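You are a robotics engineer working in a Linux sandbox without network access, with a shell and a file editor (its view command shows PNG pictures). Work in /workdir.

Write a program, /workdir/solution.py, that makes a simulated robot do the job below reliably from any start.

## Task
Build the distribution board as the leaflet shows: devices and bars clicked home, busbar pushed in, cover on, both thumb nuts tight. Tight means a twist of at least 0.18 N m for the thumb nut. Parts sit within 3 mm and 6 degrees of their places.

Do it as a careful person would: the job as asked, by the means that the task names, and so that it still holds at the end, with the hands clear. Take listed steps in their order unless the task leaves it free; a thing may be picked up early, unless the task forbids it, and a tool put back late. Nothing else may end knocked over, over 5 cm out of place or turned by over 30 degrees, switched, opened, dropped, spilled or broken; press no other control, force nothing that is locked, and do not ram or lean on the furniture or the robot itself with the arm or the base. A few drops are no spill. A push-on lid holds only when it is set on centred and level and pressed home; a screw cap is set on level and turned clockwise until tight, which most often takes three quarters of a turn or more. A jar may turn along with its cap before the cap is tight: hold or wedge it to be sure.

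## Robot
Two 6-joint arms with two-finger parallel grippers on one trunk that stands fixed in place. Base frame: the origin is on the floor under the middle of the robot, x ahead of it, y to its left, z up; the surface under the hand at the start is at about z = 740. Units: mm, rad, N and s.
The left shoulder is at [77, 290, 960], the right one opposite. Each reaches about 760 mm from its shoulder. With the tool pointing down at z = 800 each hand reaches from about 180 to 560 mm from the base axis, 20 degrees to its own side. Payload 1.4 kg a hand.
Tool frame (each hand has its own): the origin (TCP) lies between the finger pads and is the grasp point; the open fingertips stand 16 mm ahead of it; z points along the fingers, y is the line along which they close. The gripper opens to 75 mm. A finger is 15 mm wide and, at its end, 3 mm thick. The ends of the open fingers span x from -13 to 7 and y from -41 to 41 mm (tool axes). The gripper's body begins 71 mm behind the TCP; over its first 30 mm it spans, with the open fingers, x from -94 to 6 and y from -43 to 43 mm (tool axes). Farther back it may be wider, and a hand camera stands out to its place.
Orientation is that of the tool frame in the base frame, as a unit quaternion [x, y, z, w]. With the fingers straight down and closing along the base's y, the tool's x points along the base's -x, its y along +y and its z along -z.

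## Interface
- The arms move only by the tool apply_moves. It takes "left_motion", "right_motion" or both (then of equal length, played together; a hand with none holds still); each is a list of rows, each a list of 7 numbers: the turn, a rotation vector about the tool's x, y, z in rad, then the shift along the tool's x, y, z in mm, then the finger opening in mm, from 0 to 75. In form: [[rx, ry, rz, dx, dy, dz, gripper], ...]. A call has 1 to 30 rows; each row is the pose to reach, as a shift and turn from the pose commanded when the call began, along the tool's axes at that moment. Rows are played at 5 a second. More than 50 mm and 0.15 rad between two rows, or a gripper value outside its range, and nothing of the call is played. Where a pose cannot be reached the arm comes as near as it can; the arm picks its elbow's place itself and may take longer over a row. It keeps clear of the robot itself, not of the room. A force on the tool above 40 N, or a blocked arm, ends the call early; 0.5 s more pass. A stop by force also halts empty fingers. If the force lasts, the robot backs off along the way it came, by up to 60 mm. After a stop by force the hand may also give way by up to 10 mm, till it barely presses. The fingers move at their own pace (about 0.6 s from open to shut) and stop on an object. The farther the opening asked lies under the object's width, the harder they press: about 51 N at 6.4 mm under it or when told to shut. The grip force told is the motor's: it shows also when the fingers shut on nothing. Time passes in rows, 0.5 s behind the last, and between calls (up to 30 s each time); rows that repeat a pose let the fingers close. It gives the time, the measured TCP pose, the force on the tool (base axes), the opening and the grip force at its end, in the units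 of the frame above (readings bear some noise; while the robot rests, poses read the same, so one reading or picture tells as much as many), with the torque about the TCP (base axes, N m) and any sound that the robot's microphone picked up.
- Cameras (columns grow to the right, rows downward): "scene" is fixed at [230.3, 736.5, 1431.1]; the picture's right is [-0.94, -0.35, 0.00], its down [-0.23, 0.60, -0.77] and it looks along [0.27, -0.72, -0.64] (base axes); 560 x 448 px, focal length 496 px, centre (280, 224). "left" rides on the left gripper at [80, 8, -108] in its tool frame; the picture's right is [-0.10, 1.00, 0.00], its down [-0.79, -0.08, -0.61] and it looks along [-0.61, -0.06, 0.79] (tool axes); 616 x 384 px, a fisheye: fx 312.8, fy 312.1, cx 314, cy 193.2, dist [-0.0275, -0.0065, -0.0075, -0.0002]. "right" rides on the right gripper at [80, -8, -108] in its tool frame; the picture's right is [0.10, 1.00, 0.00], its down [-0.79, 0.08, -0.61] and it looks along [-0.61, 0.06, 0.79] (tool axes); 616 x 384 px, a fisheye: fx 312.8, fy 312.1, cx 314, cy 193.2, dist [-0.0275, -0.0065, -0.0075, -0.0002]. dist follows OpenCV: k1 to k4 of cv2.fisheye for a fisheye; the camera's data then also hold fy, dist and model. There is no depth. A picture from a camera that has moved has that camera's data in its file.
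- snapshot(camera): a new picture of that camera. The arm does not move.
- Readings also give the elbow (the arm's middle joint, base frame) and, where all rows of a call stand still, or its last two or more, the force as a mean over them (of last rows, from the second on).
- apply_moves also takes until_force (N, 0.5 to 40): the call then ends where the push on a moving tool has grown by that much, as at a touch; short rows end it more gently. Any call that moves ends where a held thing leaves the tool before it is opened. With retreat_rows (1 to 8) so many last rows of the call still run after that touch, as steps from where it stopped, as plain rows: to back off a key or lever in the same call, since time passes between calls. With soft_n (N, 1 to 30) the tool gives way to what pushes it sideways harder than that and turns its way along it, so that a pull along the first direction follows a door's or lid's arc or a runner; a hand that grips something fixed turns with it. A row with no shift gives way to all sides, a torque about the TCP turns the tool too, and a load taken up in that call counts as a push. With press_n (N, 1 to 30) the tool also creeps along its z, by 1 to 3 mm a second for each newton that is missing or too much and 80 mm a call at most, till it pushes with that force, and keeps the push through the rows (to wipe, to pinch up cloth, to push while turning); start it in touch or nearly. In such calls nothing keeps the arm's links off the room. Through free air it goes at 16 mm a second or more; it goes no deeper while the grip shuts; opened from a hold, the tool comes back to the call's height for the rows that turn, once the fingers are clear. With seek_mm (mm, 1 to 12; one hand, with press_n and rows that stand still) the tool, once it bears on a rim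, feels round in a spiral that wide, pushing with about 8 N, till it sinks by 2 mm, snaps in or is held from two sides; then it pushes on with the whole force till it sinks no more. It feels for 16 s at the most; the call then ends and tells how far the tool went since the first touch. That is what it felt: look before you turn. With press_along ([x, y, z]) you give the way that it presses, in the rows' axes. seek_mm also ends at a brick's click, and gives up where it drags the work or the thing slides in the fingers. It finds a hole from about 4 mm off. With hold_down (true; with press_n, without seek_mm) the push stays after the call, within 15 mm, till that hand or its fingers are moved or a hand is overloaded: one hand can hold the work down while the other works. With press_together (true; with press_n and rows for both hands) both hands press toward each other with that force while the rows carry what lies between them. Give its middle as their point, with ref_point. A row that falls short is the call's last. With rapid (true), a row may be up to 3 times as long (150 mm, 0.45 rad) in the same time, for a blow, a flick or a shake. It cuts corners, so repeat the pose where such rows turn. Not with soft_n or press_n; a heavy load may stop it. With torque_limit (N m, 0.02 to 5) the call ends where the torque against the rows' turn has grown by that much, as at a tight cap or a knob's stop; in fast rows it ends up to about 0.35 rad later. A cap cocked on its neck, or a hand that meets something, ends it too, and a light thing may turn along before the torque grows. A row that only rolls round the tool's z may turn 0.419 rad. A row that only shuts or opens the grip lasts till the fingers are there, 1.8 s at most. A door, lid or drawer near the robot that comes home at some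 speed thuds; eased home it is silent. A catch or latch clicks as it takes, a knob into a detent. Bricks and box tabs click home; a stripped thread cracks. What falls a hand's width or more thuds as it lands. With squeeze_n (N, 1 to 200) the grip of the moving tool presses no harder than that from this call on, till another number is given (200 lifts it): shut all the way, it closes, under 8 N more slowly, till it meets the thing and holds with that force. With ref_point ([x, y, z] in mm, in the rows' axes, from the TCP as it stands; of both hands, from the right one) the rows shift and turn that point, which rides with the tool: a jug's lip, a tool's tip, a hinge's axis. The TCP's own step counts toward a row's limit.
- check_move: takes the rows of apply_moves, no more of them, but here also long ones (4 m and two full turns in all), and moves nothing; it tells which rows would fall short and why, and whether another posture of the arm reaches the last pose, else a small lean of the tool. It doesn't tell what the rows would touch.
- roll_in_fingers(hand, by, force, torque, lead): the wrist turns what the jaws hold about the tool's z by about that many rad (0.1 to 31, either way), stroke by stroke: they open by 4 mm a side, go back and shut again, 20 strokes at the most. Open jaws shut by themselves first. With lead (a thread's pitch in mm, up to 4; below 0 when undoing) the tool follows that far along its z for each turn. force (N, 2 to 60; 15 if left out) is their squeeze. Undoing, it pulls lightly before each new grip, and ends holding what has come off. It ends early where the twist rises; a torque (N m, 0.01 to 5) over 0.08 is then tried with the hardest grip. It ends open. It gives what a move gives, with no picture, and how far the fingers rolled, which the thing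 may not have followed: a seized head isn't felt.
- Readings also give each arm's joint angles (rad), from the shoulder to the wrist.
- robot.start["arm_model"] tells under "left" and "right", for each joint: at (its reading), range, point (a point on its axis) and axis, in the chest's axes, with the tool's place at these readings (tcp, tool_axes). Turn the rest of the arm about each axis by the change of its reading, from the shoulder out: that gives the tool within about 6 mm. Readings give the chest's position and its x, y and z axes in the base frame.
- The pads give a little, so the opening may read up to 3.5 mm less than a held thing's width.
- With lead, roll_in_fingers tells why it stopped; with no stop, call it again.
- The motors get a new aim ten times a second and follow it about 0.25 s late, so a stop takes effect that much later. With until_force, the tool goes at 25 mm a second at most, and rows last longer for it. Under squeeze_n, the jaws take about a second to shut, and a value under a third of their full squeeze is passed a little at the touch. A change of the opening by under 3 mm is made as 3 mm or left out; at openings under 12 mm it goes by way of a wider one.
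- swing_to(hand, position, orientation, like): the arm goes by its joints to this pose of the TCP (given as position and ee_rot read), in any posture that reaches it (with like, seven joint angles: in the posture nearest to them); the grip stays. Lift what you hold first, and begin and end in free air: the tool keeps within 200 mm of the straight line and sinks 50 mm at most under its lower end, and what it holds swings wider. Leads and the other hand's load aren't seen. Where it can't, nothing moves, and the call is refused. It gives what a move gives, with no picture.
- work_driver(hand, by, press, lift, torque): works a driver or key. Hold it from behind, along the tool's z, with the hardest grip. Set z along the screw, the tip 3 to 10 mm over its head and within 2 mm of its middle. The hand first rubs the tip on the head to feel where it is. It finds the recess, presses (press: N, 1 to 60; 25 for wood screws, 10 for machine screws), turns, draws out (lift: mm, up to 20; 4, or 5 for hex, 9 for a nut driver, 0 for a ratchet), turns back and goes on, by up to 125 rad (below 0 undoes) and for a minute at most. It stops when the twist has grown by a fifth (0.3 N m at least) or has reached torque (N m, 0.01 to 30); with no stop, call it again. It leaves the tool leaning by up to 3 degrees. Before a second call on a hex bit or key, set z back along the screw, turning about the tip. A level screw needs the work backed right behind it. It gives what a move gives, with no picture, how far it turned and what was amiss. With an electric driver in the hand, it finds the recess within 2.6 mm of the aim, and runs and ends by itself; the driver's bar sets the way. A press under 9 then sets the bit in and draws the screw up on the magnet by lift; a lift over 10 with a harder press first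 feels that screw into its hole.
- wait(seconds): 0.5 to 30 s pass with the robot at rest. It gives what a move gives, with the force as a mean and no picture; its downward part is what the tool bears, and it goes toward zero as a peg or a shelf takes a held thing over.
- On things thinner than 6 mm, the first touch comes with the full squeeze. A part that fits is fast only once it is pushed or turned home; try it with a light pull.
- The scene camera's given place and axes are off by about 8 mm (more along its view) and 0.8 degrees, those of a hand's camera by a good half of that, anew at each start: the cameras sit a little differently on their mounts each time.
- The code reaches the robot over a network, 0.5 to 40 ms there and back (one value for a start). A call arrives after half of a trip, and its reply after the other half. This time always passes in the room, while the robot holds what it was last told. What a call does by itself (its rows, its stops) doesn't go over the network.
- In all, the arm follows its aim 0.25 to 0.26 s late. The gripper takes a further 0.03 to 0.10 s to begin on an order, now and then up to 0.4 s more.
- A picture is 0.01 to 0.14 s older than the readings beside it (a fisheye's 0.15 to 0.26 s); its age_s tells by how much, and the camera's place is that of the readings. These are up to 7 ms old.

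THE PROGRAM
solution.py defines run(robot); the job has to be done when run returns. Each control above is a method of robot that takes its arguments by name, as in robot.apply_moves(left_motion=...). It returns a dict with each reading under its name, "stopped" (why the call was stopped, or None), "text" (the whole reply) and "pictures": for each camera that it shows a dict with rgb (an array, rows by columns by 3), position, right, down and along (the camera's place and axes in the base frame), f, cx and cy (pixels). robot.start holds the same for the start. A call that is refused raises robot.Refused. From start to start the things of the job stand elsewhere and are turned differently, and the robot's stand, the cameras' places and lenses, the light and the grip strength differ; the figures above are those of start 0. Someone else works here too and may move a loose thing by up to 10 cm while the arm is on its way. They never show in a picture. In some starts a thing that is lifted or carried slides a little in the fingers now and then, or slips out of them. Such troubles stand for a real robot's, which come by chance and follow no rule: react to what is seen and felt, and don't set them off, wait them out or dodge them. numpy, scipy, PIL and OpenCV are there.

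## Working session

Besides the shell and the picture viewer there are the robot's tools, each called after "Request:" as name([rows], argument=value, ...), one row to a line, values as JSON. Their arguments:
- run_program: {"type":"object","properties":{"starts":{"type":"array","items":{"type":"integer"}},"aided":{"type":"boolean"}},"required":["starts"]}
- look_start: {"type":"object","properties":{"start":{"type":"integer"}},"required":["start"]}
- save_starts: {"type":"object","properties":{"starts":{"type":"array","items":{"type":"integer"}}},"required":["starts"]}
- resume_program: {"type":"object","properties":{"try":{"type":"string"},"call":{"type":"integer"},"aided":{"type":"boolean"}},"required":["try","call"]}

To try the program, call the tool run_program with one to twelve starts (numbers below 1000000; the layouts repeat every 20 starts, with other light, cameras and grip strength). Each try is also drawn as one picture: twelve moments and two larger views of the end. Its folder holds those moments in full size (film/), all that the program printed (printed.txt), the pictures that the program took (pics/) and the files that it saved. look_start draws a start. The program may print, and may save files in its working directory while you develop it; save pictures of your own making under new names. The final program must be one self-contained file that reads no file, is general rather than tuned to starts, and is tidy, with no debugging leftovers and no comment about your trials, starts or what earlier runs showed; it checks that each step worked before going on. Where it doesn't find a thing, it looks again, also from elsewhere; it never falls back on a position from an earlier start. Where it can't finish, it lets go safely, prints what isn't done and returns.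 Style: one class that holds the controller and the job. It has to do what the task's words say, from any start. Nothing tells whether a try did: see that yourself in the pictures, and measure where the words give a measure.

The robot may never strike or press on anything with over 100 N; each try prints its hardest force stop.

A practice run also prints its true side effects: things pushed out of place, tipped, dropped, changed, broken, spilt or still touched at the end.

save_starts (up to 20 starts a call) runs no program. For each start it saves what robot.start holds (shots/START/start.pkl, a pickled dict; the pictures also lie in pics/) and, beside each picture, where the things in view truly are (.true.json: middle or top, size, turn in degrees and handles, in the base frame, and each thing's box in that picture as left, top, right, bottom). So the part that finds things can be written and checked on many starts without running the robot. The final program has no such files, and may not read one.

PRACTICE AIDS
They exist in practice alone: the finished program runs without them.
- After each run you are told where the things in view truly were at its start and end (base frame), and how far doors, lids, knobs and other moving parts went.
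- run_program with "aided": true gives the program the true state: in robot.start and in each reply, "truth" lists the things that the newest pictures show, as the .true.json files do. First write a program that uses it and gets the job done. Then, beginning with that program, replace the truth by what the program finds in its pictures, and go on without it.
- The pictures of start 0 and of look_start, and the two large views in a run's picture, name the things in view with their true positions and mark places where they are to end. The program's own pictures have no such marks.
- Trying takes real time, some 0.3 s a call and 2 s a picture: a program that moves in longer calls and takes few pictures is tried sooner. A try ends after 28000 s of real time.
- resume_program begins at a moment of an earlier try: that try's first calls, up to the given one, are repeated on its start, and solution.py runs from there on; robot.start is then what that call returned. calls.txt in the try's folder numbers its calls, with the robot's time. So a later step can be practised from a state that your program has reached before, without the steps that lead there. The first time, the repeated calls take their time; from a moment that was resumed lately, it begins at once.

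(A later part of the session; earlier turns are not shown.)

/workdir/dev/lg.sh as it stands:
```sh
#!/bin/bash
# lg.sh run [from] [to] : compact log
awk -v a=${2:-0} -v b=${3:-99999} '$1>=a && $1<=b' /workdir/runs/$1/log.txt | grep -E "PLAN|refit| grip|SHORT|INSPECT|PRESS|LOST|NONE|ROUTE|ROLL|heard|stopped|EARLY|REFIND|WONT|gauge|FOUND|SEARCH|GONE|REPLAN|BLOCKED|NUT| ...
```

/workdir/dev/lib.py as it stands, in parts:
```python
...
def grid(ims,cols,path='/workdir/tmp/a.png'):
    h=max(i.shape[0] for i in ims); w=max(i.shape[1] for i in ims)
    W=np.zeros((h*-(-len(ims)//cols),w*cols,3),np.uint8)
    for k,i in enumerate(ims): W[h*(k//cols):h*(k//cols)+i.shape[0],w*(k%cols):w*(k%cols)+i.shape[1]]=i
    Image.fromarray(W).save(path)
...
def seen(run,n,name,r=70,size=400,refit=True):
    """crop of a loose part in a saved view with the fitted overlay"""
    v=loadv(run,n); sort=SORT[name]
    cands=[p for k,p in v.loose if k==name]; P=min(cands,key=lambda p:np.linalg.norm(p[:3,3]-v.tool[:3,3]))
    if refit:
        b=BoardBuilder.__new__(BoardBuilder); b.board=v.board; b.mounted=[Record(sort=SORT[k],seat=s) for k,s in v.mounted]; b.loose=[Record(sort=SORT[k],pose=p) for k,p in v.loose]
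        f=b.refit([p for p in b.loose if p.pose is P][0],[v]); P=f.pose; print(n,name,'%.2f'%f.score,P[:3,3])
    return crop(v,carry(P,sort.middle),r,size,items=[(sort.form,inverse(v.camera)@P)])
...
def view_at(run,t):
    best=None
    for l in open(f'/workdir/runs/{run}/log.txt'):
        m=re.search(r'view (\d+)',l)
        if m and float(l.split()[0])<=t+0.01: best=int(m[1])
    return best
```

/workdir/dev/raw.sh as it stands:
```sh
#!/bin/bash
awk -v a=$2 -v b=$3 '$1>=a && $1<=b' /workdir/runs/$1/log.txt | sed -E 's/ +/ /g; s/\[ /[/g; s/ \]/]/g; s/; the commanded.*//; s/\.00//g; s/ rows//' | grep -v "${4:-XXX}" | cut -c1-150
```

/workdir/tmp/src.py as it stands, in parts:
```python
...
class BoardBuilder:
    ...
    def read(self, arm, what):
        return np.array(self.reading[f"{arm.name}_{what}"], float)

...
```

```bash
cd /workdir && cat > /tmp/t.py <<'EOF'
exec(open('/workdir/dev/lib.py').read())
ims=[]
for run,ts in (('031_start211',(213.0,315.4,319.4,544.4)),('031_start200',(230.2,362.9,372.5,395.0))):
    for t,name in zip(ts,['neutral bar']+['earth bar']*3):
        n=view_at(run,t); ims.append(seen(run,n,name,r=55,size=350))
grid(ims,4)
EOF
python /tmp/t.py
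```

```text
38 neutral bar 0.54 [ 400.88 -447.92  746.71]
46 earth bar 0.44 [399.18 479.   745.96]
47 earth bar 0.64 [409.38 473.67 745.85]
89 earth bar 0.47 [323.8  492.26 745.19]
40 neutral bar 0.49 [ 324.23 -229.02  748.52]
50 earth bar 0.55 [273.99  75.7  745.11]
51 earth bar 0.70 [275.35  77.07 746.37]
53 earth bar 0.54 [277.93  70.36 745.23]
```

View /workdir/tmp/a.png

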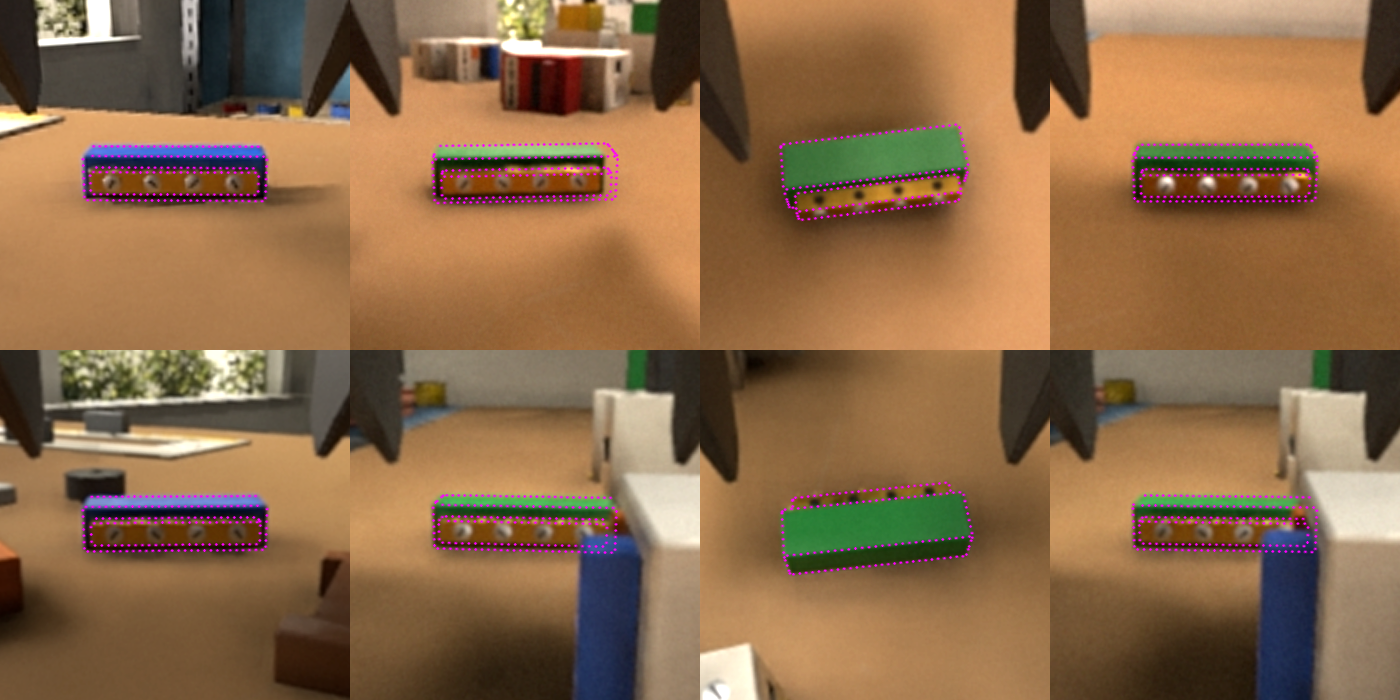

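```bash
cd /workdir && bash dev/lg.sh 031_start207 | grep -v -E "FOUND|NUT step|SHORT|heard: snap$" | cut -c1-140
```

```text
157.0 EARLY busbar
157.0 PLAN busbar left 15.09 w 16 lean 40 40 skew 0 at [633. 92. 747.] [282.57 496.94 740.]
169.2 refit busbar 0.67 0.80 301 [1. 2.24 1.03] 0.07
182.1 #130 l 22 err [0.6 -0.6 0.2] F [0.5 -1.2 0.3] stopped in row 22 (left hand): the held thing left the tool
182.1 LOST busbar 0.0 16
185.3 SEARCH ['busbar']
224.7 PLAN neutral bar right 27.84 w 56 lean 40 40 skew 0 at [643. -158. 747.] [366.91 188.23 747.]
248.1 refit neutral bar 0.68 0.36 151.50 [-1.21 -1.79 -2.41] 0.33
248.1 REPLAN inf 2.37
248.1 PLAN neutral bar right 31.05 w 21.50 lean 24.99 25 skew -12 at [642. -160. 745.] [530.59 -278.13 747.]
253.3 refit neutral bar 0.68 0.58 136 [1.78 -0.06 2.87] 0.08
263.6 grip 0.67 86 [-2.05 -0.09 -1.94 -0.13 -3.51 0.23]
269.2 PLAN neutral bar right 19.35 w 56 lean 50 40 skew 0 at [519. -279. 747.] [360. -400. 740.]
275.4 refit neutral bar 0.64 -0 166.50 [2.01 0.01 -1.92] 1.68
275.4 SEARCH ['neutral bar']
312.0 PLAN neutral bar right 24.35 w 56 lean 50 40 skew 0 at [520. -280. 747.] [360. -400. 740.]
321.3 refit neutral bar 0.29 -0.06 150.50 [20. 13.89 1.44] 3.92
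321.3 SEARCH ['neutral bar']
358.1 PLAN neutral bar right 19.33 w 56 lean 50 40 skew 0 at [555. -241. 747.] [360. -400. 740.]
367.0 refit neutral bar 0.60 0.03 169.50 [0.8 1.18 -2.58] 1.52
367.0 REPLAN inf 6.21
367.0 PLAN neutral bar right 27.09 w 21.50 lean 0.04 0 skew 0 at [556. -240. 744.] [426.91 -331.77 747.]
372.6 refit neutral bar 0.65 0.56 150 [-0.93 0.95 2.68] 1.47
380.9 grip 0.72 106 [0.19 0.02 -2. -0.1 -0.06 -0.16]
386.4 PLAN neutral bar right 19.34 w 56 lean 50 40 skew 0 at [418. -341. 747.] [360. -400. 740.]
392.1 refit neutral bar 0.56 0.18 169.50 [0.04 -1.38 -0.54] 1.70
406.1 grip 0.60 128 [2.58 -0.01 -5.01 -0.09 -1.81 0.16]
410.8 PLAN neutral bar right 3.74 w 56 lean 40 40 skew 0 at [358. -402. 751.] seat
419.5 refit neutral bar 0.58 0.33 149.50 [0.36 1.58 0.71] 1.87
430.7 grip 0.54 103.50 [-0.17 -0.01 -0.01 -0.01 0.11 0.02]
440.2 #336 r 1 err [74. 50.5 109.2] F [-1.6 -2.8 0.2] stopped in row 1 (right hand): the arm was blocked (hand on something outside)
444.9 INSPECT neutral bar 0.50 102.50 [-0.03 -1.56 0.73 0.65 -0.13 -0.23]
444.9 PRESS 0.76 ('left', array([0.15, -0.09, -0.98]))
461.8 PLAN earth bar left 25.82 w 56 lean 0 0 skew 0 at [326. 106. 747.] [283.68 130.1 747.]
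469.0 refit earth bar 0.73 0.48 131 [0.26 -0.56 -0.78] 0.31
477.1 grip 0.66 107 [0.37 -0.01 -1.34 -0.09 2.43 0.12]
482.8 PLAN earth bar right 18.33 w 56 lean 50 40 skew 0 at [278. 120. 747.] [360. -400. 740.]
493.1 refit earth bar 0.55 0.28 170 [-1.57 7.37 0.22] 1.92
507.2 grip 0.67 131 [2.68 0.01 -5.44 0.02 -0.28 -0.07]
513.0 PLAN earth bar right 2.73 w 56 lean 25 25 skew 0 at [356. -401. 751.] seat
521.4 refit earth bar 0.66 0.37 148.50 [-0.78 3.98 0.8] 1.17
530.8 #406 r 12 err [-70.5 -271.1 15.2] F [0.5 -0.3 -0.5] stopped in row 5 (right hand): the held thing left the tool
532.0 LOST earth bar 0.0 56
535.3 SEARCH ['earth bar']
571.6 PLAN earth bar right 3.77 w 14 lean 30 30 skew 0 at [438. -360. 751.] seat
580.8 refit earth bar 0.59 0.23 127 [2.53 2.97 0.47] 0.55
592.1 grip 0.66 77 [-1.16 0.07 0.24 0.16 -0.5 0.03]
609.5 INSPECT earth bar 0.51 122 [-0.31 0.35 0.82 0.53 -0.62 -0.56]
609.5 PRESS 0.74 ('right', array([0.17, 0. , -0.98]))
621.5 PLAN main switch right 9.91 w 46 lean 0 0 skew 0 at [330. -5. 758.] [353.49 -436.93 757.7]
625.6 refit main switch 0.80 1.03 201.50 [-3.04 -0.24 1.14] 0.02
637.0 grip 0.74 159.50 [-1.17 0.03 -1.06 0.16 0.03 -0.02]
641.8 PLAN main switch right 2.53 w 44.60 lean 40 50 skew 0 at [362. -399. 758.] seat
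646.6 refit main switch 0.66 0.94 211.50 [0.88 1.04 2.8] 0.89
658.9 grip 0.63 127 [-1.23 -0.01 -1.59 0.2 -0.69 -0.27]
677.2 INSPECT main switch 0.65 173.50 [-0.36 -0.25 1.74 -0.01 -0.14 0.12]
677.2 PRESS 0.47 ('left', array([0.08, -0.04, -1.]))
694.7 PLAN RCD left 7.75 w 44.60 lean 45 45 skew 0 at [450. 485. 758.] [280. 360. 740.]
701.1 refit RCD 0.66 0.79 199.50 [0.03 0.23 1.62] 0.35
712.2 grip 0.69 138.50 [-1.04 0.03 0.43 -0.19 -0.18 -0.6]
718.6 PLAN RCD left 0.99 w 44.60 lean 10 10 skew 0 at [280. 363. 778.] seat
722.8 refit RCD 0.68 0.86 254 [1.14 -0.85 0.07] 0.24
737.3 grip 0.50 161.50 [0.01 0.05 -0.08 -0.38 1.35 0.12]
754.6 INSPECT RCD 0.68 129 [-0.71 0.26 1.01 0.35 0.19 -0.1]
754.6 PLAN yellow br left 8.06 w 17.60 lean 25 25 skew 0 at [585. 398. 778.] [400. 480. 740.]
759.6 refit yellow br 0.56 0.60 158.50 [0.52 -0.67 2.04] 0.79
769.9 grip 0.63 86 [-0.23 0.15 1.28 0.43 -0.03 0.4]
776.8 PLAN yellow br left 1.42 w 44.60 lean 20 20 skew 0 at [398. 480. 778.] seat
781.7 refit yellow br 0.64 0.61 248.50 [0.5 -0.85 1.92] 0.72
795.5 grip 0.60 146 [-0. 0.1 0.39 0.54 -0.68 0.08]
812.6 INSPECT yellow br 0.74 101.50 [-0.32 -0.03 0.22 0. 0.14 -0.02]
812.6 PLAN blue br left 1.57 w 44.60 lean 20 20 skew 0 at [467. 229. 778.] seat
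816.6 refit blue br 0.71 0.58 248.50 [1.11 -0.35 0.27] 0.52
827.2 grip 0.61 145 [1.35 0.07 -0.52 0.09 -1.1 0.01]
843.3 INSPECT blue br 0.75 93.50 [-0.11 0.22 -0.02 0.15 0.25 0.19]
843.3 PLAN green br left 1.78 w 44.60 lean 25 25 skew 0 at [572. 248. 778.] seat
846.9 refit green br 0.72 0.44 239 [0.32 -1.87 1.23] 0.23
860.8 grip 0.59 140 [0.58 0.09 0.03 0.53 -1.64 -0.11]
879.8 INSPECT green br 0.71 87.50 [0.14 -0.15 0.08 -0.11 0. -0.01]
879.8 PLAN blue br left 2.04 w 44.60 lean 30 30 skew 0 at [354. 302. 778.] seat
884.0 refit blue br 0.72 0.63 232 [1.29 -0.35 0.05] 0.24
895.1 grip 0.62 144.50 [1.27 0.03 -0.98 -0.06 -1.63 0.04]
912.1 INSPECT blue br 0.69 79 [0.17 -0.09 0.02 0. 0.16 -0.42]
912.1 PLAN black br right 1.93 w 44.60 lean 35 35 skew 0 at [336. 238. 778.] seat
922.4 refit black br 0.66 0.84 249 [-3.13 0.43 1.63] 0.83
933.7 grip 0.56 151.50 [-0.37 -0.02 0.32 0.06 -0. -0.1]
950.9 INSPECT black br 0.66 203 [0.63 -0.21 0.36 -0.11 -0.5 0.05]
950.9 PLAN green br right 3.77 w 44.60 lean 65 65 skew 0 at [444. 318. 778.] seat
955.7 refit green br 0.60 0.78 221.50 [-0.92 -0.02 1.53] 1.05
967.2 grip 0.64 164 [0.46 -0.07 -1.47 -0.15 -2.37 0.02]
985.0 INSPECT green br 0.59 154 [1.64 -0.19 0.6 0.11 -1.96 -0.42]
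985.0 PLAN arrester socket right 3.41 w 44 lean 45 45 skew 0 at [328. -177. 749.] seat
988.4 refit arrester socket 0.53 0.75 258 [1.04 -3.35 -0.72] 0.74
1002.9 grip 0.49 175 [1.09 -0.07 -1.31 0.18 -0.48 0.01]
1018.9 INSPECT arrester socket 0.52 204 [0.42 -0.37 -0.36 -0.51 -0.31 0.05]
1018.9 PLAN end stop right 14.35 w 29 lean 5 5 skew 0 at [323. -95. 745.] [271.5 -65.28 744.9]
1029.1 refit end stop 0.53 0.71 109 [-1.14 0.12 -0.36] 0.66
1040.3 grip 0.44 69 [4.61 -0.02 -1.4 0.13 -6.91 -0.28]
1045.8 PLAN end stop right 5.72 w 52 lean 35 55 skew 0 at [280. -80. 745.] seat
1051.2 refit end stop 0.37 0.61 97 [-2.39 -2.75 0.09] 0.17
1065.7 grip 0.48 63 [0.15 -0.02 -0.32 0.1 0.61 -0.09]
1082.7 INSPECT end stop 0.65 68 [0.47 -0.05 -0.78 0.11 0.29 0.07]
1082.7 PLAN arrester cartridge right 4.82 w 34 lean 45 45 skew 0 at [327. -291. 746.] seat
1086.8 refit arrester cartridge 0.77 0.44 98.50 [1.61 -1.25 -0.29] 0.38
1100.5 grip 0.64 72.50 [-0.17 0.03 1.02 0.03 0.06 -0.06]
1116.8 INSPECT arrester cartridge 0.68 76.50 [-0.16 0.05 1.74 -0.27 -0.03 -0.21]
1116.8 PLAN busbar left 10.67 w 16 lean 5 5 skew 0 at [238. 565. 747.] [320. 284. 740.]
1125.5 refit busbar 0.61 0.81 317.50 [0.01 0.89 2.56] 0.12
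1139.6 grip 0.60 294.50 [-1.49 0. 1.77 0.17 1.51 -0.18]
1144.5 PLAN busbar right 3.09 w 16 lean 45 45 skew 0 at [319. 279. 747.] seat
1154.1 refit busbar 0.69 0.87 199.50 [-3.19 3.59 1.36] 0.74
1165.8 grip 0.51 140 [0.23 0.02 0.33 0.3 -4.8 0.]
1181.0 INSPECT busbar 0.65 192.50 [1.82 0.16 0.21 -0.03 -0.09 -0.13]
1181.0 PLAN cover right 9.91 w 46 lean 30 30 skew 0 at [622. -351. 751.] [360. -320. 740.]
1187.7 refit cover 0.65 0.97 767 [-0.71 -0.25 2.08] 0.21
1205.3 grip 0.57 669 [-0.16 -0.16 -1.02 0.16 -0.23 -0.02]
1211.3 PLAN cover right 1.50 w 11 lean 10 10 skew 0 at [361. -321. 751.] seat
1215.6 refit cover 0.50 0.99 531 [0.31 3.92 2.56] 0.21
1228.5 grip 0.56 430 [-0.78 0.24 -5.04 -0.27 -0.11 -0.28]
1246.0 INSPECT cover 0.44 422.50 [0.18 -0.8 0.75 0.09 -0.07 -0.]
1246.0 PLAN thumb nut right 17.95 w 25.30 lean 0 0 skew 0 at [491. -168. 746.] [280. -80. 740.]
1256.4 refit thumb nut 0.49 0.81 45 [0.31 -1.53 -0.23] 1.76
1264.2 #1075 r 24 err [181. -69.1 -2.6] F [2.8 -0.9 -0.4] stopped in row 5 (right hand): the held thing left the tool
1264.2 LOST thumb nut 0.0 25.30
1267.4 SEARCH ['thumb nut']
1303.2 PLAN thumb nut right 17.89 w 25.30 lean 0 0 skew 0 at [485. -223. 746.] [280. -80. 740.]
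1312.8 refit thumb nut 0.55 0.80 52 [-0.65 1.61 -0.54] 1.94
1324.9 #1125 r 2 err [1.4 1.2 2.3] F [-0.8 -1.6 0.3] stopped in row 2 (right hand): the held thing left the tool
1324.9 LOST thumb nut 0.0 25.30
1328.1 SEARCH ['thumb nut']
1364.9 PLAN thumb nut left 9.85 w 25.30 lean 15 15 skew 0 at [270. -86. 746.] seat
1378.9 refit thumb nut 0.55 0.64 53.50 [0.62 -1.23 -0.77] 2.53
1389.8 grip 0.53 33.50 [1.09 0.1 -1.54 -0.06 1.08 0.02]
1395.5 NUT top 10.94 [-1.45 -0.69]
1400.8 NUT ends 125 -100
1605.2 PLAN thumb nut right 23.84 w 25.30 lean 45 45 skew 0 at [636. -31. 746.] [280. 80. 740.]
1615.5 refit thumb nut 0.45 0.58 50 [-3.01 -2.75 -1.3] 0.42
1615.5 REPLAN inf 4.21
1615.5 NONE thumb nut
```

```bash
cd /workdir && bash dev/lg.sh 031_start203 | grep -v -E "FOUND|NUT step|SHORT|heard: snap$| grip |refit|INSPECT" | cut -c1-130; grep -E "confirm" runs/031_start20[37]/log.txt | grep -v inf | cut -d/ -f2- | cut -c1-80 | tr '\n' ';'; for r in 016_start0 016_start10 016_start11 016_start13; do echo $r $(grep -c "left the tool" runs/$r/log.txt) $(grep -c " refit" runs/$r/log.txt); done
```

```text
117.4 EARLY busbar
117.4 PLAN busbar right 11.64 w 16 lean 35 35 skew 0 at [654. -123. 747.] [403.46 -478. 740.]
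155.7 SEARCH ['busbar']
193.4 EARLY busbar
193.4 PLAN busbar right 12.99 w 16 lean 30 30 skew -12 at [644. -186. 747.] [403.46 -478. 740.]
228.9 PLAN neutral bar right 26.20 w 56 lean 5 5 skew 0 at [501. -287. 747.] [283.68 -230.1 747.]
249.2 PLAN neutral bar left 18.85 w 56 lean 50 40 skew 0 at [279. -222. 747.] [280. 480. 740.]
279.7 PLAN neutral bar left 3.28 w 56 lean 35 35 skew 0 at [277. 480. 751.] seat
311.9 #229 l 2 err [75. -48.4 98.6] F [0.4 0.2 0.2] stopped in row 2 (left hand): the arm was blocked (hand on something outside)
316.7 PRESS 1.33 ('right', array([0.22, 0.13, -0.97]))
335.5 PLAN earth bar left 29.36 w 21.50 lean 30 30 skew 0 at [648. 145. 747.] [530.59 498.13 747.]
361.7 PLAN earth bar left 25.14 w 56 lean 50 40 skew 0 at [517. 500. 747.] [360. 440. 740.]
386.7 PLAN earth bar left 9.51 w 14 lean 0 0 skew 0 at [360. 441. 751.] [360. 0. 740.]
407.2 PLAN earth bar right 2.28 w 14 lean 30 30 skew 0 at [360. 0. 751.] seat
466.5 PRESS 0.61 ('right', array([0.08, 0.02, -1.]))
480.2 PLAN main switch right 4.69 w 44.60 lean 50 40 skew 0 at [344. 163. 758.] seat
522.1 PLAN RCD left 8.10 w 44.60 lean 40 50 skew 0 at [464. 128. 758.] [380. 160. 740.]
548.8 PLAN RCD right 1.37 w 44.60 lean 25 25 skew 0 at [379. 159. 778.] seat
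589.9 PLAN yellow br left 2.73 w 44.60 lean 35 35 skew 0 at [554. 302. 778.] seat
627.5 PLAN blue br left 3.36 w 44.60 lean 35 35 skew 0 at [418. 335. 778.] seat
640.1 NO ROUTE [17.26 9.4]
648.9 PLAN blue br left 8.16 w 44.60 lean 35 35 skew 0 at [440. 400. 778.] seat
658.1 NO ROUTE [15.39 9.4]
668.8 PLAN blue br left 8.30 w 17.60 lean 10 10 skew 0 at [436. 399. 778.] [280. 40. 740.]
692.2 PLAN blue br right 1.60 w 44.60 lean 20 20 skew 0 at [278. 43. 778.] seat
730.3 PLAN green br left 8.17 w 17.60 lean 10 10 skew 0 at [491. 197. 778.] [300. 120. 740.]
753.5 PLAN green br right 1.55 w 44.60 lean 20 20 skew 0 at [300. 121. 778.] seat
788.0 PLAN blue br left 10.70 w 17.60 lean 40 40 skew 0 at [646. 42. 778.] [380. 160. 740.]
814.9 PLAN blue br right 1.83 w 44.60 lean 30 30 skew 0 at [378. 162. 778.] seat
852.4 PLAN black br right 2.57 w 44.60 lean 50 50 skew 0 at [409. 259. 778.] seat
890.5 PRESS 0.51 ('right', array([0.08, 0.04, -1.]))
902.9 #765 r 1 err [88.1 9.3 105.6] F [0.3 -0.2 0.6] stopped in row 1 (right hand): the arm was blocked (hand on something outside
904.7 PRESS 0.51 ('right', array([0.08, 0.04, -1.]))
915.1 #780 r 6 err [4.7 -1.6 11.8] F [0. 0.5 1.8] stopped in row 1 (right hand): the arm was blocked (hand on something outside)
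916.2 PLAN black br right 1.43 w 44.60 lean 9.28 10 skew 0 at [504. -123. 788.] seat
935.0 #794 r 10 err [1.5 -2.5 -0.6] F [3.5 0.9 -0.7] heard: pop
952.2 PLAN green br left 8.03 w 17.60 lean 25 25 skew 0 at [600. 211. 778.] [300. 120. 740.]
976.4 PLAN green br right 1.41 w 44.60 lean 0 0 skew 0 at [299. 122. 778.] seat
1021.0 PLAN arrester socket right 4.87 w 44 lean 25 65 skew 0 at [318. -92. 749.] seat
1058.1 PLAN end stop right 5.80 w 52 lean 45 45 skew 0 at [612. -280. 745.] seat
1095.5 PLAN arrester cartridge right 5.37 w 34 lean 35 55 skew 0 at [351. -304. 746.] seat
1132.5 PLAN busbar right 3.07 w 16 lean 45 45 skew 0 at [395. -479. 747.] seat
1165.2 PLAN cover right 7.11 w 11 lean 30 30 skew 0 at [638. -455. 751.] seat
1199.6 PLAN thumb nut right 18.96 w 25.30 lean 0 0 skew 0 at [367. -382. 746.] [280. -80. 740.]
1220.4 PLAN thumb nut left 10.92 w 25.30 lean 15 15 skew 0 at [277. -80. 746.] seat
1245.3 NUT top 10.77 [-1.7 -0.79]
1259.9 NUT ends 115 -110
1460.5 PLAN thumb nut right 9.86 w 25.30 lean 15 15 skew 0 at [370. -223. 746.] seat
1482.7 NUT top 11.57 [0.5 1.]
1494.0 NUT ends 125 -100
031_start203/log.txt:117.4 confirm earth leakage breaker 1.93;031_start203/log.txt:117.4 confirm main switch 2.27;031_start203/log.txt:117.4 confirm arrester socket 0.61;031_start203/log.txt:117.4 confirm black breaker 2.57;031_start203/log.txt:117.4 confirm yellow breaker 3.47;031_start203/log.txt:117.4 confirm green breaker 2.42;031_start203/log.txt:117.4 confirm blue breaker 3.26;031_start203/log.txt:117.4 confirm green breaker 2.99;031_start203/log.txt:117.4 confirm blue breaker 3.55;031_start203/log.txt:117.4 confirm arrester cartridge 0.65;031_start207/log.txt:115.8 confirm earth leakage breaker 1.63;031_start207/log.txt:115.8 confirm main switch 1.39;031_start207/log.txt:115.8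 confirm arrester socket 0.19;031_start207/log.txt:115.8 confirm arrester socket 0.19;031_start207/log.txt:144.1 confirm arrester socket 0.30;031_start207/log.txt:149.3 confirm arrester socket 0.44;031_start207/log.txt:157.0 confirm arrester socket 0.51;031_start207/log.txt:157.0 confirm black breaker 3.18;031_start207/log.txt:157.0 confirm blue breaker 4.10;031_start207/log.txt:157.0 confirm blue breaker 4.18;031_start207/log.txt:157.0 confirm green breaker 2.99;031_start207/log.txt:157.0 confirm yellow breaker 2.86;031_start207/log.txt:157.0 confirm green breaker 3.04;031_start207/log.txt:157.0 confirm arrester cartridge 0.75;016_start0 1 28
016_start10 0 40
016_start11 0 28
016_start13 0 45
```

View /workdir/runs/031_start203/film.png

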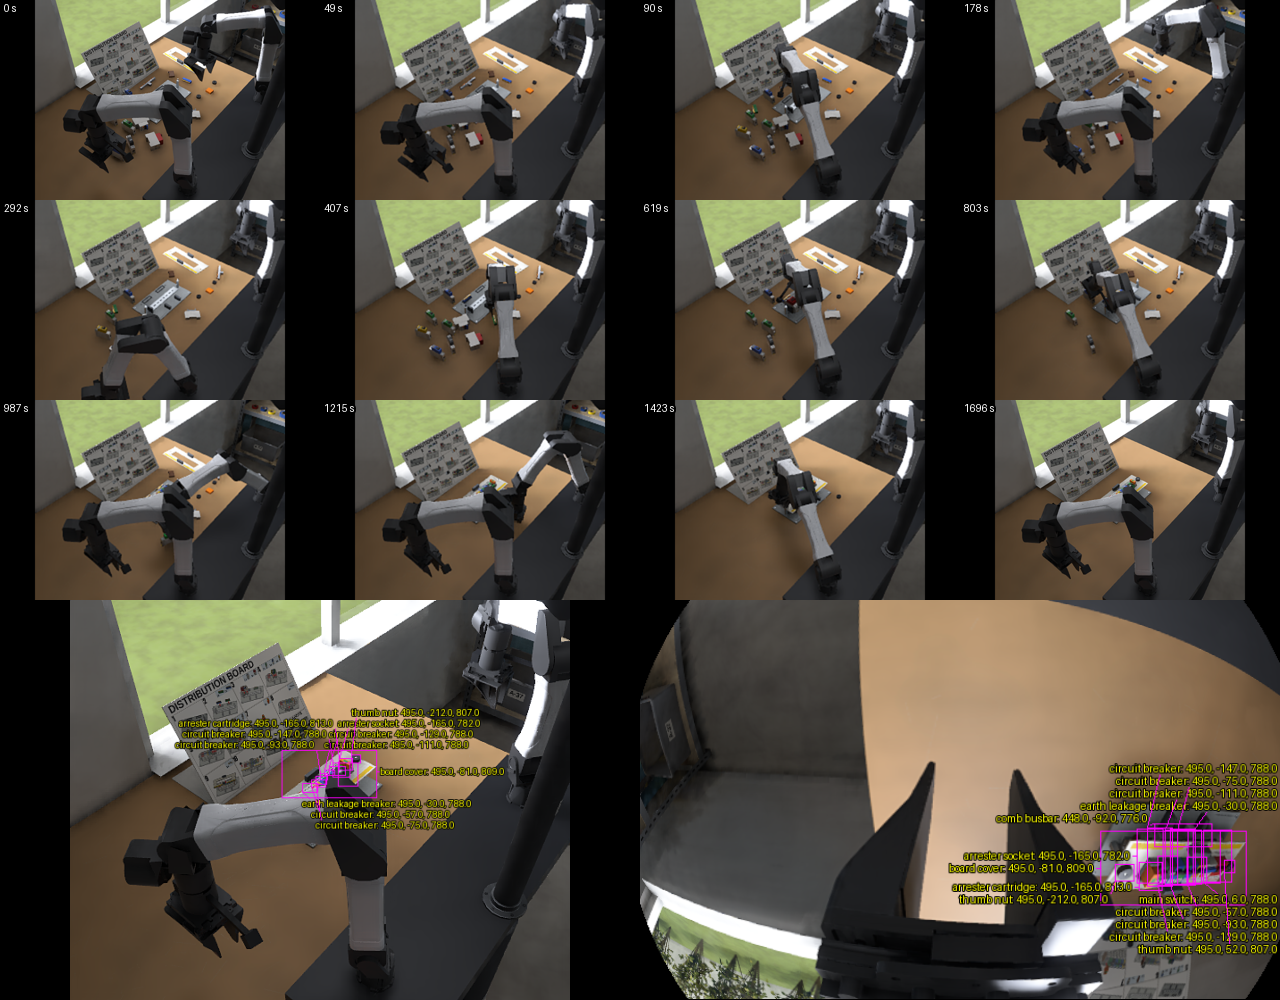

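```bash
cd /workdir && bash dev/raw.sh 031_start203 866 953 servo | cut -c1-170 | head -120
```

```text
866.1 #727 r 2 [414.2 232.9 794.] err [2.7 1. 4.5] F [-0.8 -0.5 -0.5] w 44.40 g 55.90 
867.0 #728 r 2 [410.8 227.9 795.7] err [-0.3 -4.7 -11.5] F [-0.2 0.2 -1.3] w 44.40 g 56 
871.2 #729 r 18 [499.7 -155.6 841.7] err [-1. -2.2 -0.9] F [-0.4 -0.4 -1.7] w 44.40 g 56.30 
871.9 #730 r 1 [499.7 -155.7 841.7] err [-1. -2.3 -0.9] F [-0.1 0. -0.5] w 44.40 g 55.70 
871.9 #731 view 98 right
871.9 grip 0.71 153 [0.4 -0.06 1.24 0.2 0.33 -0.15]
871.9 local board 0.56 395 [-0.76 -0.05 -0.51 0.06 -0.01 0.1]
873.1 #732 r 2 [497.3 -145.2 833.2] err [-1.1 -1.8 -2.3] F [0. -0.6 -1.2] w 44.40 g 56.10 
873.9 #733 r 1 [497.1 -144.5 833.8] err [-2.1 -2.4 -3.4] F [-0.6 0.1 -0.6] w 44.40 g 55.80 
874.6 #734 r 1 [499.3 -142.9 834.7] err [-0.8 -1.6 -3.7] F [0. -0.1 -1.] w 44.40 g 55.70 
875.3 #735 r 1 [498.8 -144.6 832.2] err [-0.7 -3. -1.8] F [-2.5 -0.2 -0.6] w 44.40 g 56.10 
876.0 #736 r 1 [498.9 -142.3 827.5] err [-0.4 -1.5 -0.3] F [2.2 0. -1.9] w 44.40 g 55.60 
876.8 #737 r 1 [496.9 -139.6 823.4] err [-0.8 -2.5 -0.9] F [0.2 0.3 -0.7] w 44.40 g 55.60 
877.5 #738 r 1 [497.2 -139.1 821.6] err [-0.7 -2.5 -0.4] F [0.5 -0.8 -0.6] w 44.40 g 55.60 
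878.2 #739 r 1 [497.5 -139.3 819.] err [-0.4 -2.8 -0.5] F [-0.3 -1.9 0.4] w 44.40 g 55.70 
879.0 #740 r 1 [497.5 -139.1 819.] err [-0.2 -2.8 1.7] F [-0.8 -0.7 -0.3] w 44.40 g 56 
879.7 #741 r 1 [497.5 -139.3 818.8] err [-0. -3.1 5.3] F [-1.9 -0.8 2.1] w 44.40 g 55.50 
880.7 #742 r 2 [496.9 -140.4 812.7] err [11.2 4.5 25.3] F [0.1 -0.7 8.4] w 44.40 g 55.90 heard: snap
880.7 SHORT 0.20
880.7 CHECKPOINT in 742
881.7 #743 r 2 [496.4 -141.3 811.7] err [23.3 13.3 44.] F [-3.5 -1.9 13.1] w 44.40 g 55.20 
881.7 PUSH 10 [3.6 -0.76 -0.86 -0.13 -0.81 -0.02]
882.6 #744 r 2 [495.9 -141.9 811.2] err [36.3 22.7 62.] F [-3.1 -0.8 17.1] w 44.40 g 55.80 
882.6 PUSH 15 [4.58 -1.43 -1.45 -0.32 -1.14 -0.03]
883.3 #745 r 1 [495.5 -142.4 810.9] err [47.4 30.5 75.4] F [0.2 -2.9 22.] w 44.40 g 55.30 
883.3 PUSH 19 [5.18 -1.79 -1.72 -0.31 -1.21 -0.22]
884.0 #746 r 1 [494.2 -142.9 809.6] err [58.2 38.4 87.] F [-5.3 -2.1 25.6] w 44.40 g 56 
884.0 PUSH 23 [5.82 -3.56 -3.19 -0.71 -1.32 -0.12]
884.8 #747 r 1 [491.2 -143.8 804.6] err [67.6 46.2 93.9] F [-5.5 -2.1 27.4] w 44.40 g 56.10 
884.8 PUSH 27 [6.97 -7.73 -8.5 -1.72 -1.54 -0.17]
886.5 #748 r 6 [496.7 -139.2 813.1] err [4. 0.1 13.3] F [1. -0.8 3.6] w 44.40 g 55.80 
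886.5 SHORT 0.58 False
887.3 #749 r 1 [497.1 -139.6 813.] err [0.4 -1.9 1.9] F [-2.7 0.8 0.4] w 44.40 g 55.70 
888.4 #750 r 2 [497.3 -139.4 813.] err [0.6 -1.7 1.9] F [-0.1 0. 0.1] w 54.50 g 0.10 
889.8 #751 r 4 [496.1 -170.4 835.] err [-1.7 -0.8 -4.3] F [-0.6 -0.2 0.4] w 54.50 g 0 
890.5 #752 r 1 [496.2 -170.2 835.1] err [-1.6 -0.6 -4.2] F [-0.8 0.4 0.6] w 54.50 g 0.10 
890.5 #753 view 99 right
890.5 local board 0.53 483.50 [1.25 0.64 -0.2 0.06 0.15 -0.06]
890.5 INSPECT black breaker 0.61 174.50 [1.18 -0.09 0.61 -0.1 -0.72 -0.04]
890.5 PRESS 0.51 ('right', array([0.08, 0.04, -1.]))
894.0 #754 r 11 [503.6 -137.4 851.4] err [-0.3 0.4 1.5] F [1.3 0.4 0.6] w 0 g 43.40 
894.7 #755 r 1 [503.6 -137.5 851.5] err [-0.3 0.3 1.6] F [0.1 -0.6 0.3] w 0 g 43.30 
894.7 #756 view 100 right
894.7 local board 0.69 1044.50 [0.91 0.73 0.46 0.49 -0.05 0.14]
895.9 #757 r 2 [504.9 -137.6 833.9] err [0.7 -0.7 2.2] F [0.4 -0.6 -0.3] w 0 g 43.60 
896.6 #758 r 1 [504. -137.4 831.9] err [0.2 -1. 1.8] F [1.4 1. 0.] w 0 g 42.70 
897.3 #759 r 1 [504.6 -136.6 829.1] err [0.7 -0.5 4.1] F [-0.1 -0.8 0.6] w 0 g 42.40 
898.4 #760 r 2 [503.9 -136.8 828.3] err [14.9 1.2 26.3] F [-2.4 -1.1 7.1] w 0 g 43.40 
898.4 PUSH 6 [-0.24 0.08 -1.66 0.15 -0.1 0.1]
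899.3 #761 r 2 [503.2 -137.7 827.7] err [35.1 3.3 52.3] F [-0.2 -0.7 17.2] w 0 g 43.20 
899.3 PUSH 14 [0.24 1.17 -1.05 -0.17 -0.18 0.09]
900.2 #762 r 2 [502.2 -137.4 827.1] err [50.8 6.2 70.1] F [-1.8 -1. 21.8] w 0 g 43.10 
900.2 PUSH 20 [-0.56 1.94 -0.46 -0.36 -0.07 0.09]
901.0 #763 r 1 [500.4 -138.5 825.6] err [60.6 7.1 80.1] F [-1.5 -1.1 25.9] w 0 g 43.10 
901.0 PUSH 24 [-0.46 4.16 1.05 -0.93 -0.13 0.08]
901.7 #764 r 1 [498.2 -139.4 821.1] err [70.3 8.2 86.6] F [-1.7 -0.6 27.4] w 0 g 43 
901.7 PUSH 28 [-0.79 6.88 5.66 -1.9 -0.23 0.07]
902.9 #765 r 1 [503.9 -140.5 829.8] err [88.1 9.3 105.6] F [0.3 -0.2 0.6] w 0 g 43 stopped in row 1 (right hand): the arm was blocked (hand on somethi
902.9 PUSH 32 [2.98 1.78 -3.26 -0.24 1.05 0.09]
903.6 #766 r 1 [502.4 -137.5 828.2] err [3.6 -0.6 12.1] F [-1.9 -1.1 7.6] w 0 g 42.80 
904.7 #767 r 3 [497.8 -138. 837.9] err [-5.7 -0.9 -8.6] F [-0.6 0.9 -0.4] w 0 g 43.40 
904.7 PRESS 0.51 ('right', array([0.08, 0.04, -1.]))
905.9 #768 r 1 [497.6 -136.6 840.3] err [-6.3 1.2 -9.6] F [0.1 0.9 -0.4] w 0 g 43.30 
906.6 #769 r 1 [497.6 -136.6 840.3] err [0. 0. 0.] F [0.1 0. 0.5] w 0 g 43.20 
906.6 #770 view 101 right
906.6 local board 0.68 1106 [2.77 1.28 0.56 0.35 -0.08 -0.03]
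907.9 #771 r 2 [505.4 -139.6 832.] err [0.6 -0.9 0.2] F [-2.8 -1.4 0.] w 0 g 43 
908.6 #772 r 1 [504.8 -138.3 832.4] err [0.4 -0.3 0.7] F [-0.2 -0.2 -0.4] w 0 g 42.90 
909.4 #773 r 1 [505.3 -137.8 829.5] err [0.9 0.5 3.1] F [2.8 1.4 0.3] w 0 g 43.20 
910.3 #774 r 2 [505. -139.2 828.3] err [15.3 1.4 25.] F [-0.8 -1.1 6.5] w 0 g 42.90 
910.3 PUSH 6 [0.59 -0.05 -1.49 0.12 -0.09 -0.08]
911.2 #775 r 2 [503.8 -139.3 827.6] err [34.6 4.1 50.7] F [-1.2 -1.1 14.7] w 0 g 43 
911.2 PUSH 14 [0.1 1.09 -0.8 -0.09 -0.22 0.02]
912.1 #776 r 2 [503.5 -140. 827.6] err [50.7 5.9 69.1] F [0.1 1.2 21.7] w 0 g 43.10 
912.1 PUSH 20 [0.61 1.68 -0.62 -0.72 -0.38 0.07]
913.0 #777 r 1 [501.1 -141.7 825.6] err [59.6 6.1 78.6] F [-1.3 -0.6 24.7] w 0 g 43.30 
913.0 PUSH 24 [0.96 4.75 1.31 -1.29 -0.44 0.]
913.7 #778 r 1 [499.7 -142.1 821.6] err [69.8 7.7 85.6] F [-0.2 -0.9 27.8] w 0 g 43.10 
913.7 PUSH 28 [0.58 6.48 5.41 -1.95 -0.45 0.05]
914.4 #779 r 1 [499. -142.2 820.9] err [81. 9.7 95.2] F [0.4 1.1 33.] w 0 g 43.10 
914.4 PUSH 32 [0.32 7.2 5.99 -1.79 -0.41 -0.]
915.1 #780 r 6 [504.1 -141. 829.1] err [4.7 -1.6 11.8] F [0. 0.5 1.8] w 0 g 43.40 stopped in row 1 (right hand): the arm was blocked (hand on somethin
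916.2 #781 r 2 [496.7 -140.3 835.4] err [-6.5 -2.3 -12.1] F [-1.9 -1. -0.2] w 0 g 43 
916.2 CHECKPOINT step 781
916.2 PLAN black breaker right 1.43 w 44.60 lean 9.28 10 skew 0 at [504. -123. 788.] seat real 964 cpu 83
922.2 #782 r 24 [458.9 -141.1 859.4] err [-4.6 -1.5 -8.6] F [1.8 1.2 -0.2] w 54.80 g 0 
924.2 #783 r 7 [492. -147.7 850.4] err [-5.3 -0.9 -8.2] F [0.6 0.1 0.2] w 54.80 g 0 
924.9 #784 r 1 [491.8 -147.7 850.2] err [-0.2 0. -0.2] F [-0.5 -0.7 -0.9] w 54.80 g 0 
924.9 #785 view 102 right
924.9 refit black breaker 0.66 0.23 103 [0.84 -0.89 -0.1] 0.63
925.9 #786 r 2 [499.3 -145.4 839.7] err [1.3 -0.5 3.9] F [-0.5 -1. 0.4] w 54.80 g 0 
926.6 #787 r 1 [499.3 -145.8 836.4] err [2.2 -1.2 3.4] F [0.1 -0.2 0.6] w 54.80 g 0.10 
927.4 #788 r 1 [498.1 -145.4 833.5] err [1.9 -1.4 0.9] F [0.2 0.3 -0.3] w 54.80 g 0 
928.3 #789 r 2 [497.5 -142.8 823.7] err [1.6 -1.4 3.3] F [0.6 0.1 0.] w 54.80 g 0 
929.0 #790 r 1 [497.8 -142. 812.6] err [1.7 -1.8 1.3] F [1.8 -0.2 -0.3] w 54.80 g 0 
930.6 #791 r 2 [497. -141.8 811.4] err [0.9 -1.6 0.1] F [2.9 -0.7 0.7] w 44.10 g 56.10 
931.6 #792 r 2 [497. -141.8 811.4] err [0.9 -1.6 0.1] F [1.5 0.1 -0.1] w 44.10 g 56.30 
932.5 #793 r 2 [496. -142. 811.4] err [0.6 -2. -16.2] F [-3.8 0. -5.8] w 44.10 g 56.10 
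935.0 #794 r 10 [502.1 -156.1 839.6] err [1.5 -2.5 -0.6] F [3.5 0.9 -0.7] w 44.10 g 56.10 heard: pop
935.8 #795 r 1 [501.2 -155.8 838.2] err [-0.2 -1. -1.7] F [0.3 0. -1.6] w 44.10 g 56 
935.8 #796 view 103 right
935.8 grip 0.62 152.50 [-1.92 -0.18 0.21 0.23 -2.02 0.38]
935.8 local board 0.61 680.50 [0.77 0.82 0.02 0.07 0.37 0.05]
936.7 #797 r 1 [497.7 -149.3 833.2] err [-1.1 -1.1 -1.] F [2.2 1.1 -0.8] w 44.10 g 55.90 
937.5 #798 r 1 [497.5 -149.3 832.7] err [-2.1 -1.8 -2.2] F [0.3 -0.1 -0.6] w 44.10 g 56 
938.2 #799 r 1 [498.2 -149.4 832.8] err [-2.3 -2.7 -3.2] F [-0.1 0. -0.7] w 44.10 g 56.60 
938.9 #800 r 1 [497.9 -148.6 832.9] err [-3. -2.7 -4.1] F [0. -0.1 -0.8] w 44.10 g 55.80 
939.7 #801 r 1 [500.2 -147.8 831.2] err [-1.4 -2.1 -1.7] F [1.1 0.7 0.1] w 44.10 g 55.90 
940.4 #802 r 1 [499.6 -148. 826.5] err [-1. -2. -0.] F [-1.9 -0.7 0.3] w 44.10 g 56 
941.1 #803 r 1 [497.4 -143.5 822.] err [-1.5 -1.9 -0.8] F [-0.2 -0.4 -0.9] w 44.10 g 56.20 
941.9 #804 r 1 [497.3 -143.8 820.2] err [-1.7 -2.1 -0.5] F [0. 0.3 -0.5] w 44.10 g 56.20 
942.6 #805 r 1 [498.4 -142.5 818.2] err [-0.8 -0.8 -0.2] F [1.1 1. 0.] w 44.10 g 56 
943.3 #806 r 1 [497.5 -143.3 816.7] err [-1.2 -0.8 -0.8] F [0.2 -0.3 -1.1] w 44.10 g 56.10 
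944.0 #807 r 1 [497.4 -143.8 815.1] err [-1.4 -1. -0.5] F [-0.9 0.7 -0.6] w 44.10 g 55.80 
944.8 #808 r 1 [497. -143.6 813.3] err [-1.9 -0.8 -0.] F [-0.9 0.1 -0.7] w 44.10 g 56.30 
945.7 #809 r 2 [497.2 -143.8 812.1] err [8.9 7. 19.4] F [1.4 -0.2 5.1] w 44.10 g 55.60 
945.7 SHORT 0.92
945.7 CHECKPOINT in 809
946.4 #810 r 1 [497.2 -146.6 811.6] err [20.6 12.6 36.6] F [1.1 0. 11.2] w 44.10 g 55.80 
946.4 PUSH 10 [3.6 -0.31 0.35 -0.04 -0.28 -0.07]
```

```bash
cd /workdir && bash dev/raw.sh 031_start203 627 693 servo | cut -c1-150 | head -70; grep -n -i "snap\b\|heard" runs/031_start203/calls.txt | head -5; sed -n 1,5p runs/031_start203/calls.txt
```

```text
627.5 #506 l 1 [497.2 -41.5 857.1] err [-1. -0.7 -3.2] F [0.7 -0.2 -0.3] w 54.50 g 0.10 
627.5 #507 view 77 left
627.5 local board 0.57 746 [-1.73 1.96 0.26 0.45 0.24 0.18]
627.5 INSPECT yellow breaker 0.70 79 [0.24 -0.07 0.05 0.04 0.34 -0.45]
627.5 CHECKPOINT step 507
627.5 PLAN blue breaker left 3.36 w 44.60 lean 35 35 skew 0 at [418. 335. 778.] seat real 718 cpu 68
631.3 #508 l 11 [415.4 350.7 842.3] err [0.3 -0.6 0.6] F [1.5 0.2 -0.2] w 54.50 g 0 
632.0 #509 l 1 [415.3 351. 842.4] err [0.2 -0.3 0.7] F [0.7 0.3 -0.5] w 54.50 g 0.10 
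632.0 #510 view 78 left
632.0 refit blue breaker 0.72 0.49 247 [-0.38 -1.1 -0.67] 0.59
633.2 #511 l 3 [417.8 338.8 825.2] err [1. 2.1 2.8] F [-0.2 0. 1.6] w 54.50 g 0 
634.0 #512 l 1 [416.7 336.5 822.7] err [0.6 1.2 2.3] F [0.2 -0.7 -1.] w 54.50 g 0.10 
635.0 #513 l 2 [418.4 329.8 810.5] err [1.1 2.5 1.7] F [0.4 0.6 0.9] w 54.50 g 0 
635.7 #514 l 1 [418.1 323.1 803.4] err [0.3 1.2 0.8] F [-1.4 -1.6 1.3] w 54.50 g 0.30 
636.4 #515 l 1 [418.6 322.9 803.5] err [0.3 0.4 0.1] F [-1.6 -0.5 0.3] w 54.50 g 0 
637.1 #516 l 1 [418.8 323.3 803.7] err [0.3 0. -0.4] F [0.6 -0.2 -0.1] w 54.50 g 0.10 
638.3 #517 l 2 [418.6 322.9 803.7] err [0.1 -0.4 -0.4] F [-0.3 0.8 0.1] w 44.10 g 56.20 
639.2 #518 l 2 [418.7 322.9 803.7] err [0.2 -0.4 -0.4] F [-0.7 0.1 -0.6] w 44.10 g 56.20 
640.1 #519 l 2 [415.9 323.2 817.8] err [-2.5 0.4 -4.1] F [-1.1 -0.5 -1.] w 44.10 g 55.60 
640.1 NO ROUTE [17.26 9.4]
640.1 CHECKPOINT step 519
642.5 #520 l 7 [442.4 389.8 827.6] err [-1.5 -1.3 1.9] F [0.2 0.5 0.3] w 44.10 g 56 
643.2 #521 l 1 [442.4 390.2 827.8] err [-1.4 -0.8 2.] F [0. -0.7 -0.2] w 44.10 g 55.60 
643.2 #522 view 79 left
643.2 grip 0.73 212 [0.41 0.02 0.15 0.03 -0.74 -0.31]
644.2 #523 l 2 [441. 390.5 813.6] err [-2.7 -0.7 1.4] F [-0.1 -0.7 -0.1] w 44.10 g 55.80 
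645.0 #524 l 1 [442.4 391.6 811.3] err [-3.2 -0.1 0.] F [-0.3 -0.5 -0.3] w 44.10 g 55.10 
645.7 #525 l 1 [443.4 391.5 804.4] err [6.5 1.1 10.5] F [-2.8 -0.9 4.5] w 44.10 g 55.60 
645.7 down [-0.43 0.24 -0.85 0.19 -0.03 0.27]
646.4 #526 l 1 [444. 391.6 805.6] err [-0.8 0. 1.3] F [0.2 0.2 -0.7] w 44.10 g 55.80 
647.5 #527 l 2 [445. 391. 805.5] err [0.2 -0.6 1.2] F [0.8 0.4 0.] w 54.20 g 0 
648.9 #528 l 4 [424.3 409.8 838.9] err [-2.2 -0.3 -2.5] F [0.1 -0.2 0.3] w 54.20 g 0.10 
648.9 PLAN blue breaker left 8.16 w 44.60 lean 35 35 skew 0 at [440. 400. 778.] seat real 734 cpu 69
650.5 #529 l 1 [421.7 409.7 841.4] err [-1.7 0.1 -1.6] F [-0.3 -0.1 -1.4] w 54.20 g 0.10 
651.2 #530 l 1 [421.7 409.8 841.4] err [-1.6 0.2 -1.5] F [0. -0.8 -1.] w 54.20 g 0 
651.2 #531 view 80 left
651.2 refit blue breaker 0.69 0.67 252 [0.64 -0.61 -0.25] 0.37
652.2 #532 l 2 [435.3 399.2 827.4] err [1.2 -0.3 3.3] F [-0.2 0.2 1.5] w 54.20 g 0.10 
653.0 #533 l 1 [433.9 399.2 824.6] err [0.6 -0.5 2.8] F [1.1 -0.2 -0.7] w 54.20 g 0 
653.9 #534 l 2 [438.8 394.6 811.6] err [-0.7 0.1 1.6] F [-0.9 -0.1 0.8] w 54.20 g 0 
654.6 #535 l 1 [444.3 391.6 806.3] err [0.3 0.7 2.] F [0.6 -0.3 0.6] w 54.20 g 0.10 
656.3 #536 l 2 [444.5 391.5 806.1] err [0.5 0.6 1.8] F [-0.5 0.4 0.1] w 44.40 g 56.20 
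657.2 #537 l 2 [444.5 391.5 806.1] err [0.5 0.6 1.8] F [0.2 0.7 0.7] w 44.40 g 56 
658.1 #538 l 2 [439.9 389.8 817.] err [-4.6 -1.4 -5.2] F [0.4 0.4 -1.5] w 44.40 g 55.70 
658.1 NO ROUTE [15.39 9.4]
658.1 CHECKPOINT step 538
662.4 #539 l 16 [439.3 391.7 830.5] err [-1.9 -1. -0.7] F [0.5 -0.2 -1.2] w 44.40 g 55.70 
663.1 #540 l 1 [439.2 391.8 830.5] err [-1.9 -0.8 -0.6] F [0.5 0.3 -0.8] w 44.40 g 55.30 
663.1 #541 view 81 left
663.1 grip 0.73 217 [1.07 0.11 -0.15 0.06 -1.09 -0.01]
664.1 #542 l 2 [438.5 390.4 817.5] err [-2.1 -1.3 -0.3] F [0.2 0.2 -0.1] w 44.40 g 55.60 
664.9 #543 l 1 [440. 390.8 816.9] err [-2.1 -1.9 -1.2] F [0.5 -0.9 -0.9] w 44.40 g 55.90 
665.6 #544 l 1 [437.1 390.7 810.3] err [4.8 0.7 10.2] F [-0.4 -0.4 5.5] w 44.40 g 56.20 
665.6 down [-3.59 3.23 -0.45 0.61 0.7 -0.26]
666.3 #545 l 1 [437.2 391.2 811.3] err [-0.8 -0.3 0.6] F [0.5 -0.5 -0.5] w 44.40 g 55.80 
667.4 #546 l 2 [436.8 391.6 811.2] err [-1.2 0.1 0.5] F [0.1 -0.1 -0.7] w 54.50 g 0 
668.8 #547 l 4 [424.2 369.2 848.] err [-1.7 -1.2 -1.1] F [0.8 0. -0.9] w 54.50 g 0 
668.8 PLAN blue breaker left 8.30 w 17.60 lean 10 10 skew 0 at [436. 399. 778.] [280. 40. 740.] real 750 cpu 71
673.5 #548 l 17 [431.2 396.3 828.5] err [0.1 0.1 3.] F [0.5 0. 0.1] w 27.30 g 0 
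674.2 #549 l 1 [431.2 396.2 828.6] err [0.1 -0. 2.9] F [-0.1 -0.1 0.3] w 27.30 g 0.20 
674.2 #550 view 82 left
674.2 refit blue breaker 0.66 0.53 165.50 [-1.25 1.22 0.14] 0.13
675.2 #551 l 2 [433. 395.4 805.8] err [-0.3 0.4 2.8] F [0.1 -1.5 0.3] w 27.30 g 0 
675.9 #552 l 1 [432.2 395.5 802.3] err [-1.3 0.7 1.2] F [-1.6 0.4 -0.3] w 27.30 g 0.10 
676.9 #553 l 2 [436.3 394.1 788.3] err [-0. 1.1 0.6] F [-1.4 -0.3 0.7] w 27.30 g 0.10 
677.6 #554 l 1 [438.8 391.6 782.6] err [1.9 -0.3 2.1] F [-0.5 -0.2 0.1] w 27.30 g 0.10 
678.3 #555 l 1 [438.1 392.8 781.7] err [2.8 0. 2.1] F [0.6 0.4 -0.1] w 27.30 g 0 
679.0 #556 l 1 [437.2 391.4 781.4] err [3. -1.4 2.] F [1.6 0.8 -0.6] w 27.30 g 0.10 
680.2 #557 l 2 [436.2 392.5 780.6] err [2. -0.3 1.2] F [-0.1 0.5 1.3] w 17.10 g 56.10 
681.1 #558 l 2 [436.2 392.5 780.7] err [2. -0.3 1.3] F [-0.5 0.2 0.6] w 17.10 g 55.90 
1 2.2 s apply_moves
2 3.0 s apply_moves
3 4.1 s apply_moves
4 5.2 s apply_moves
5 6.0 s apply_moves
```

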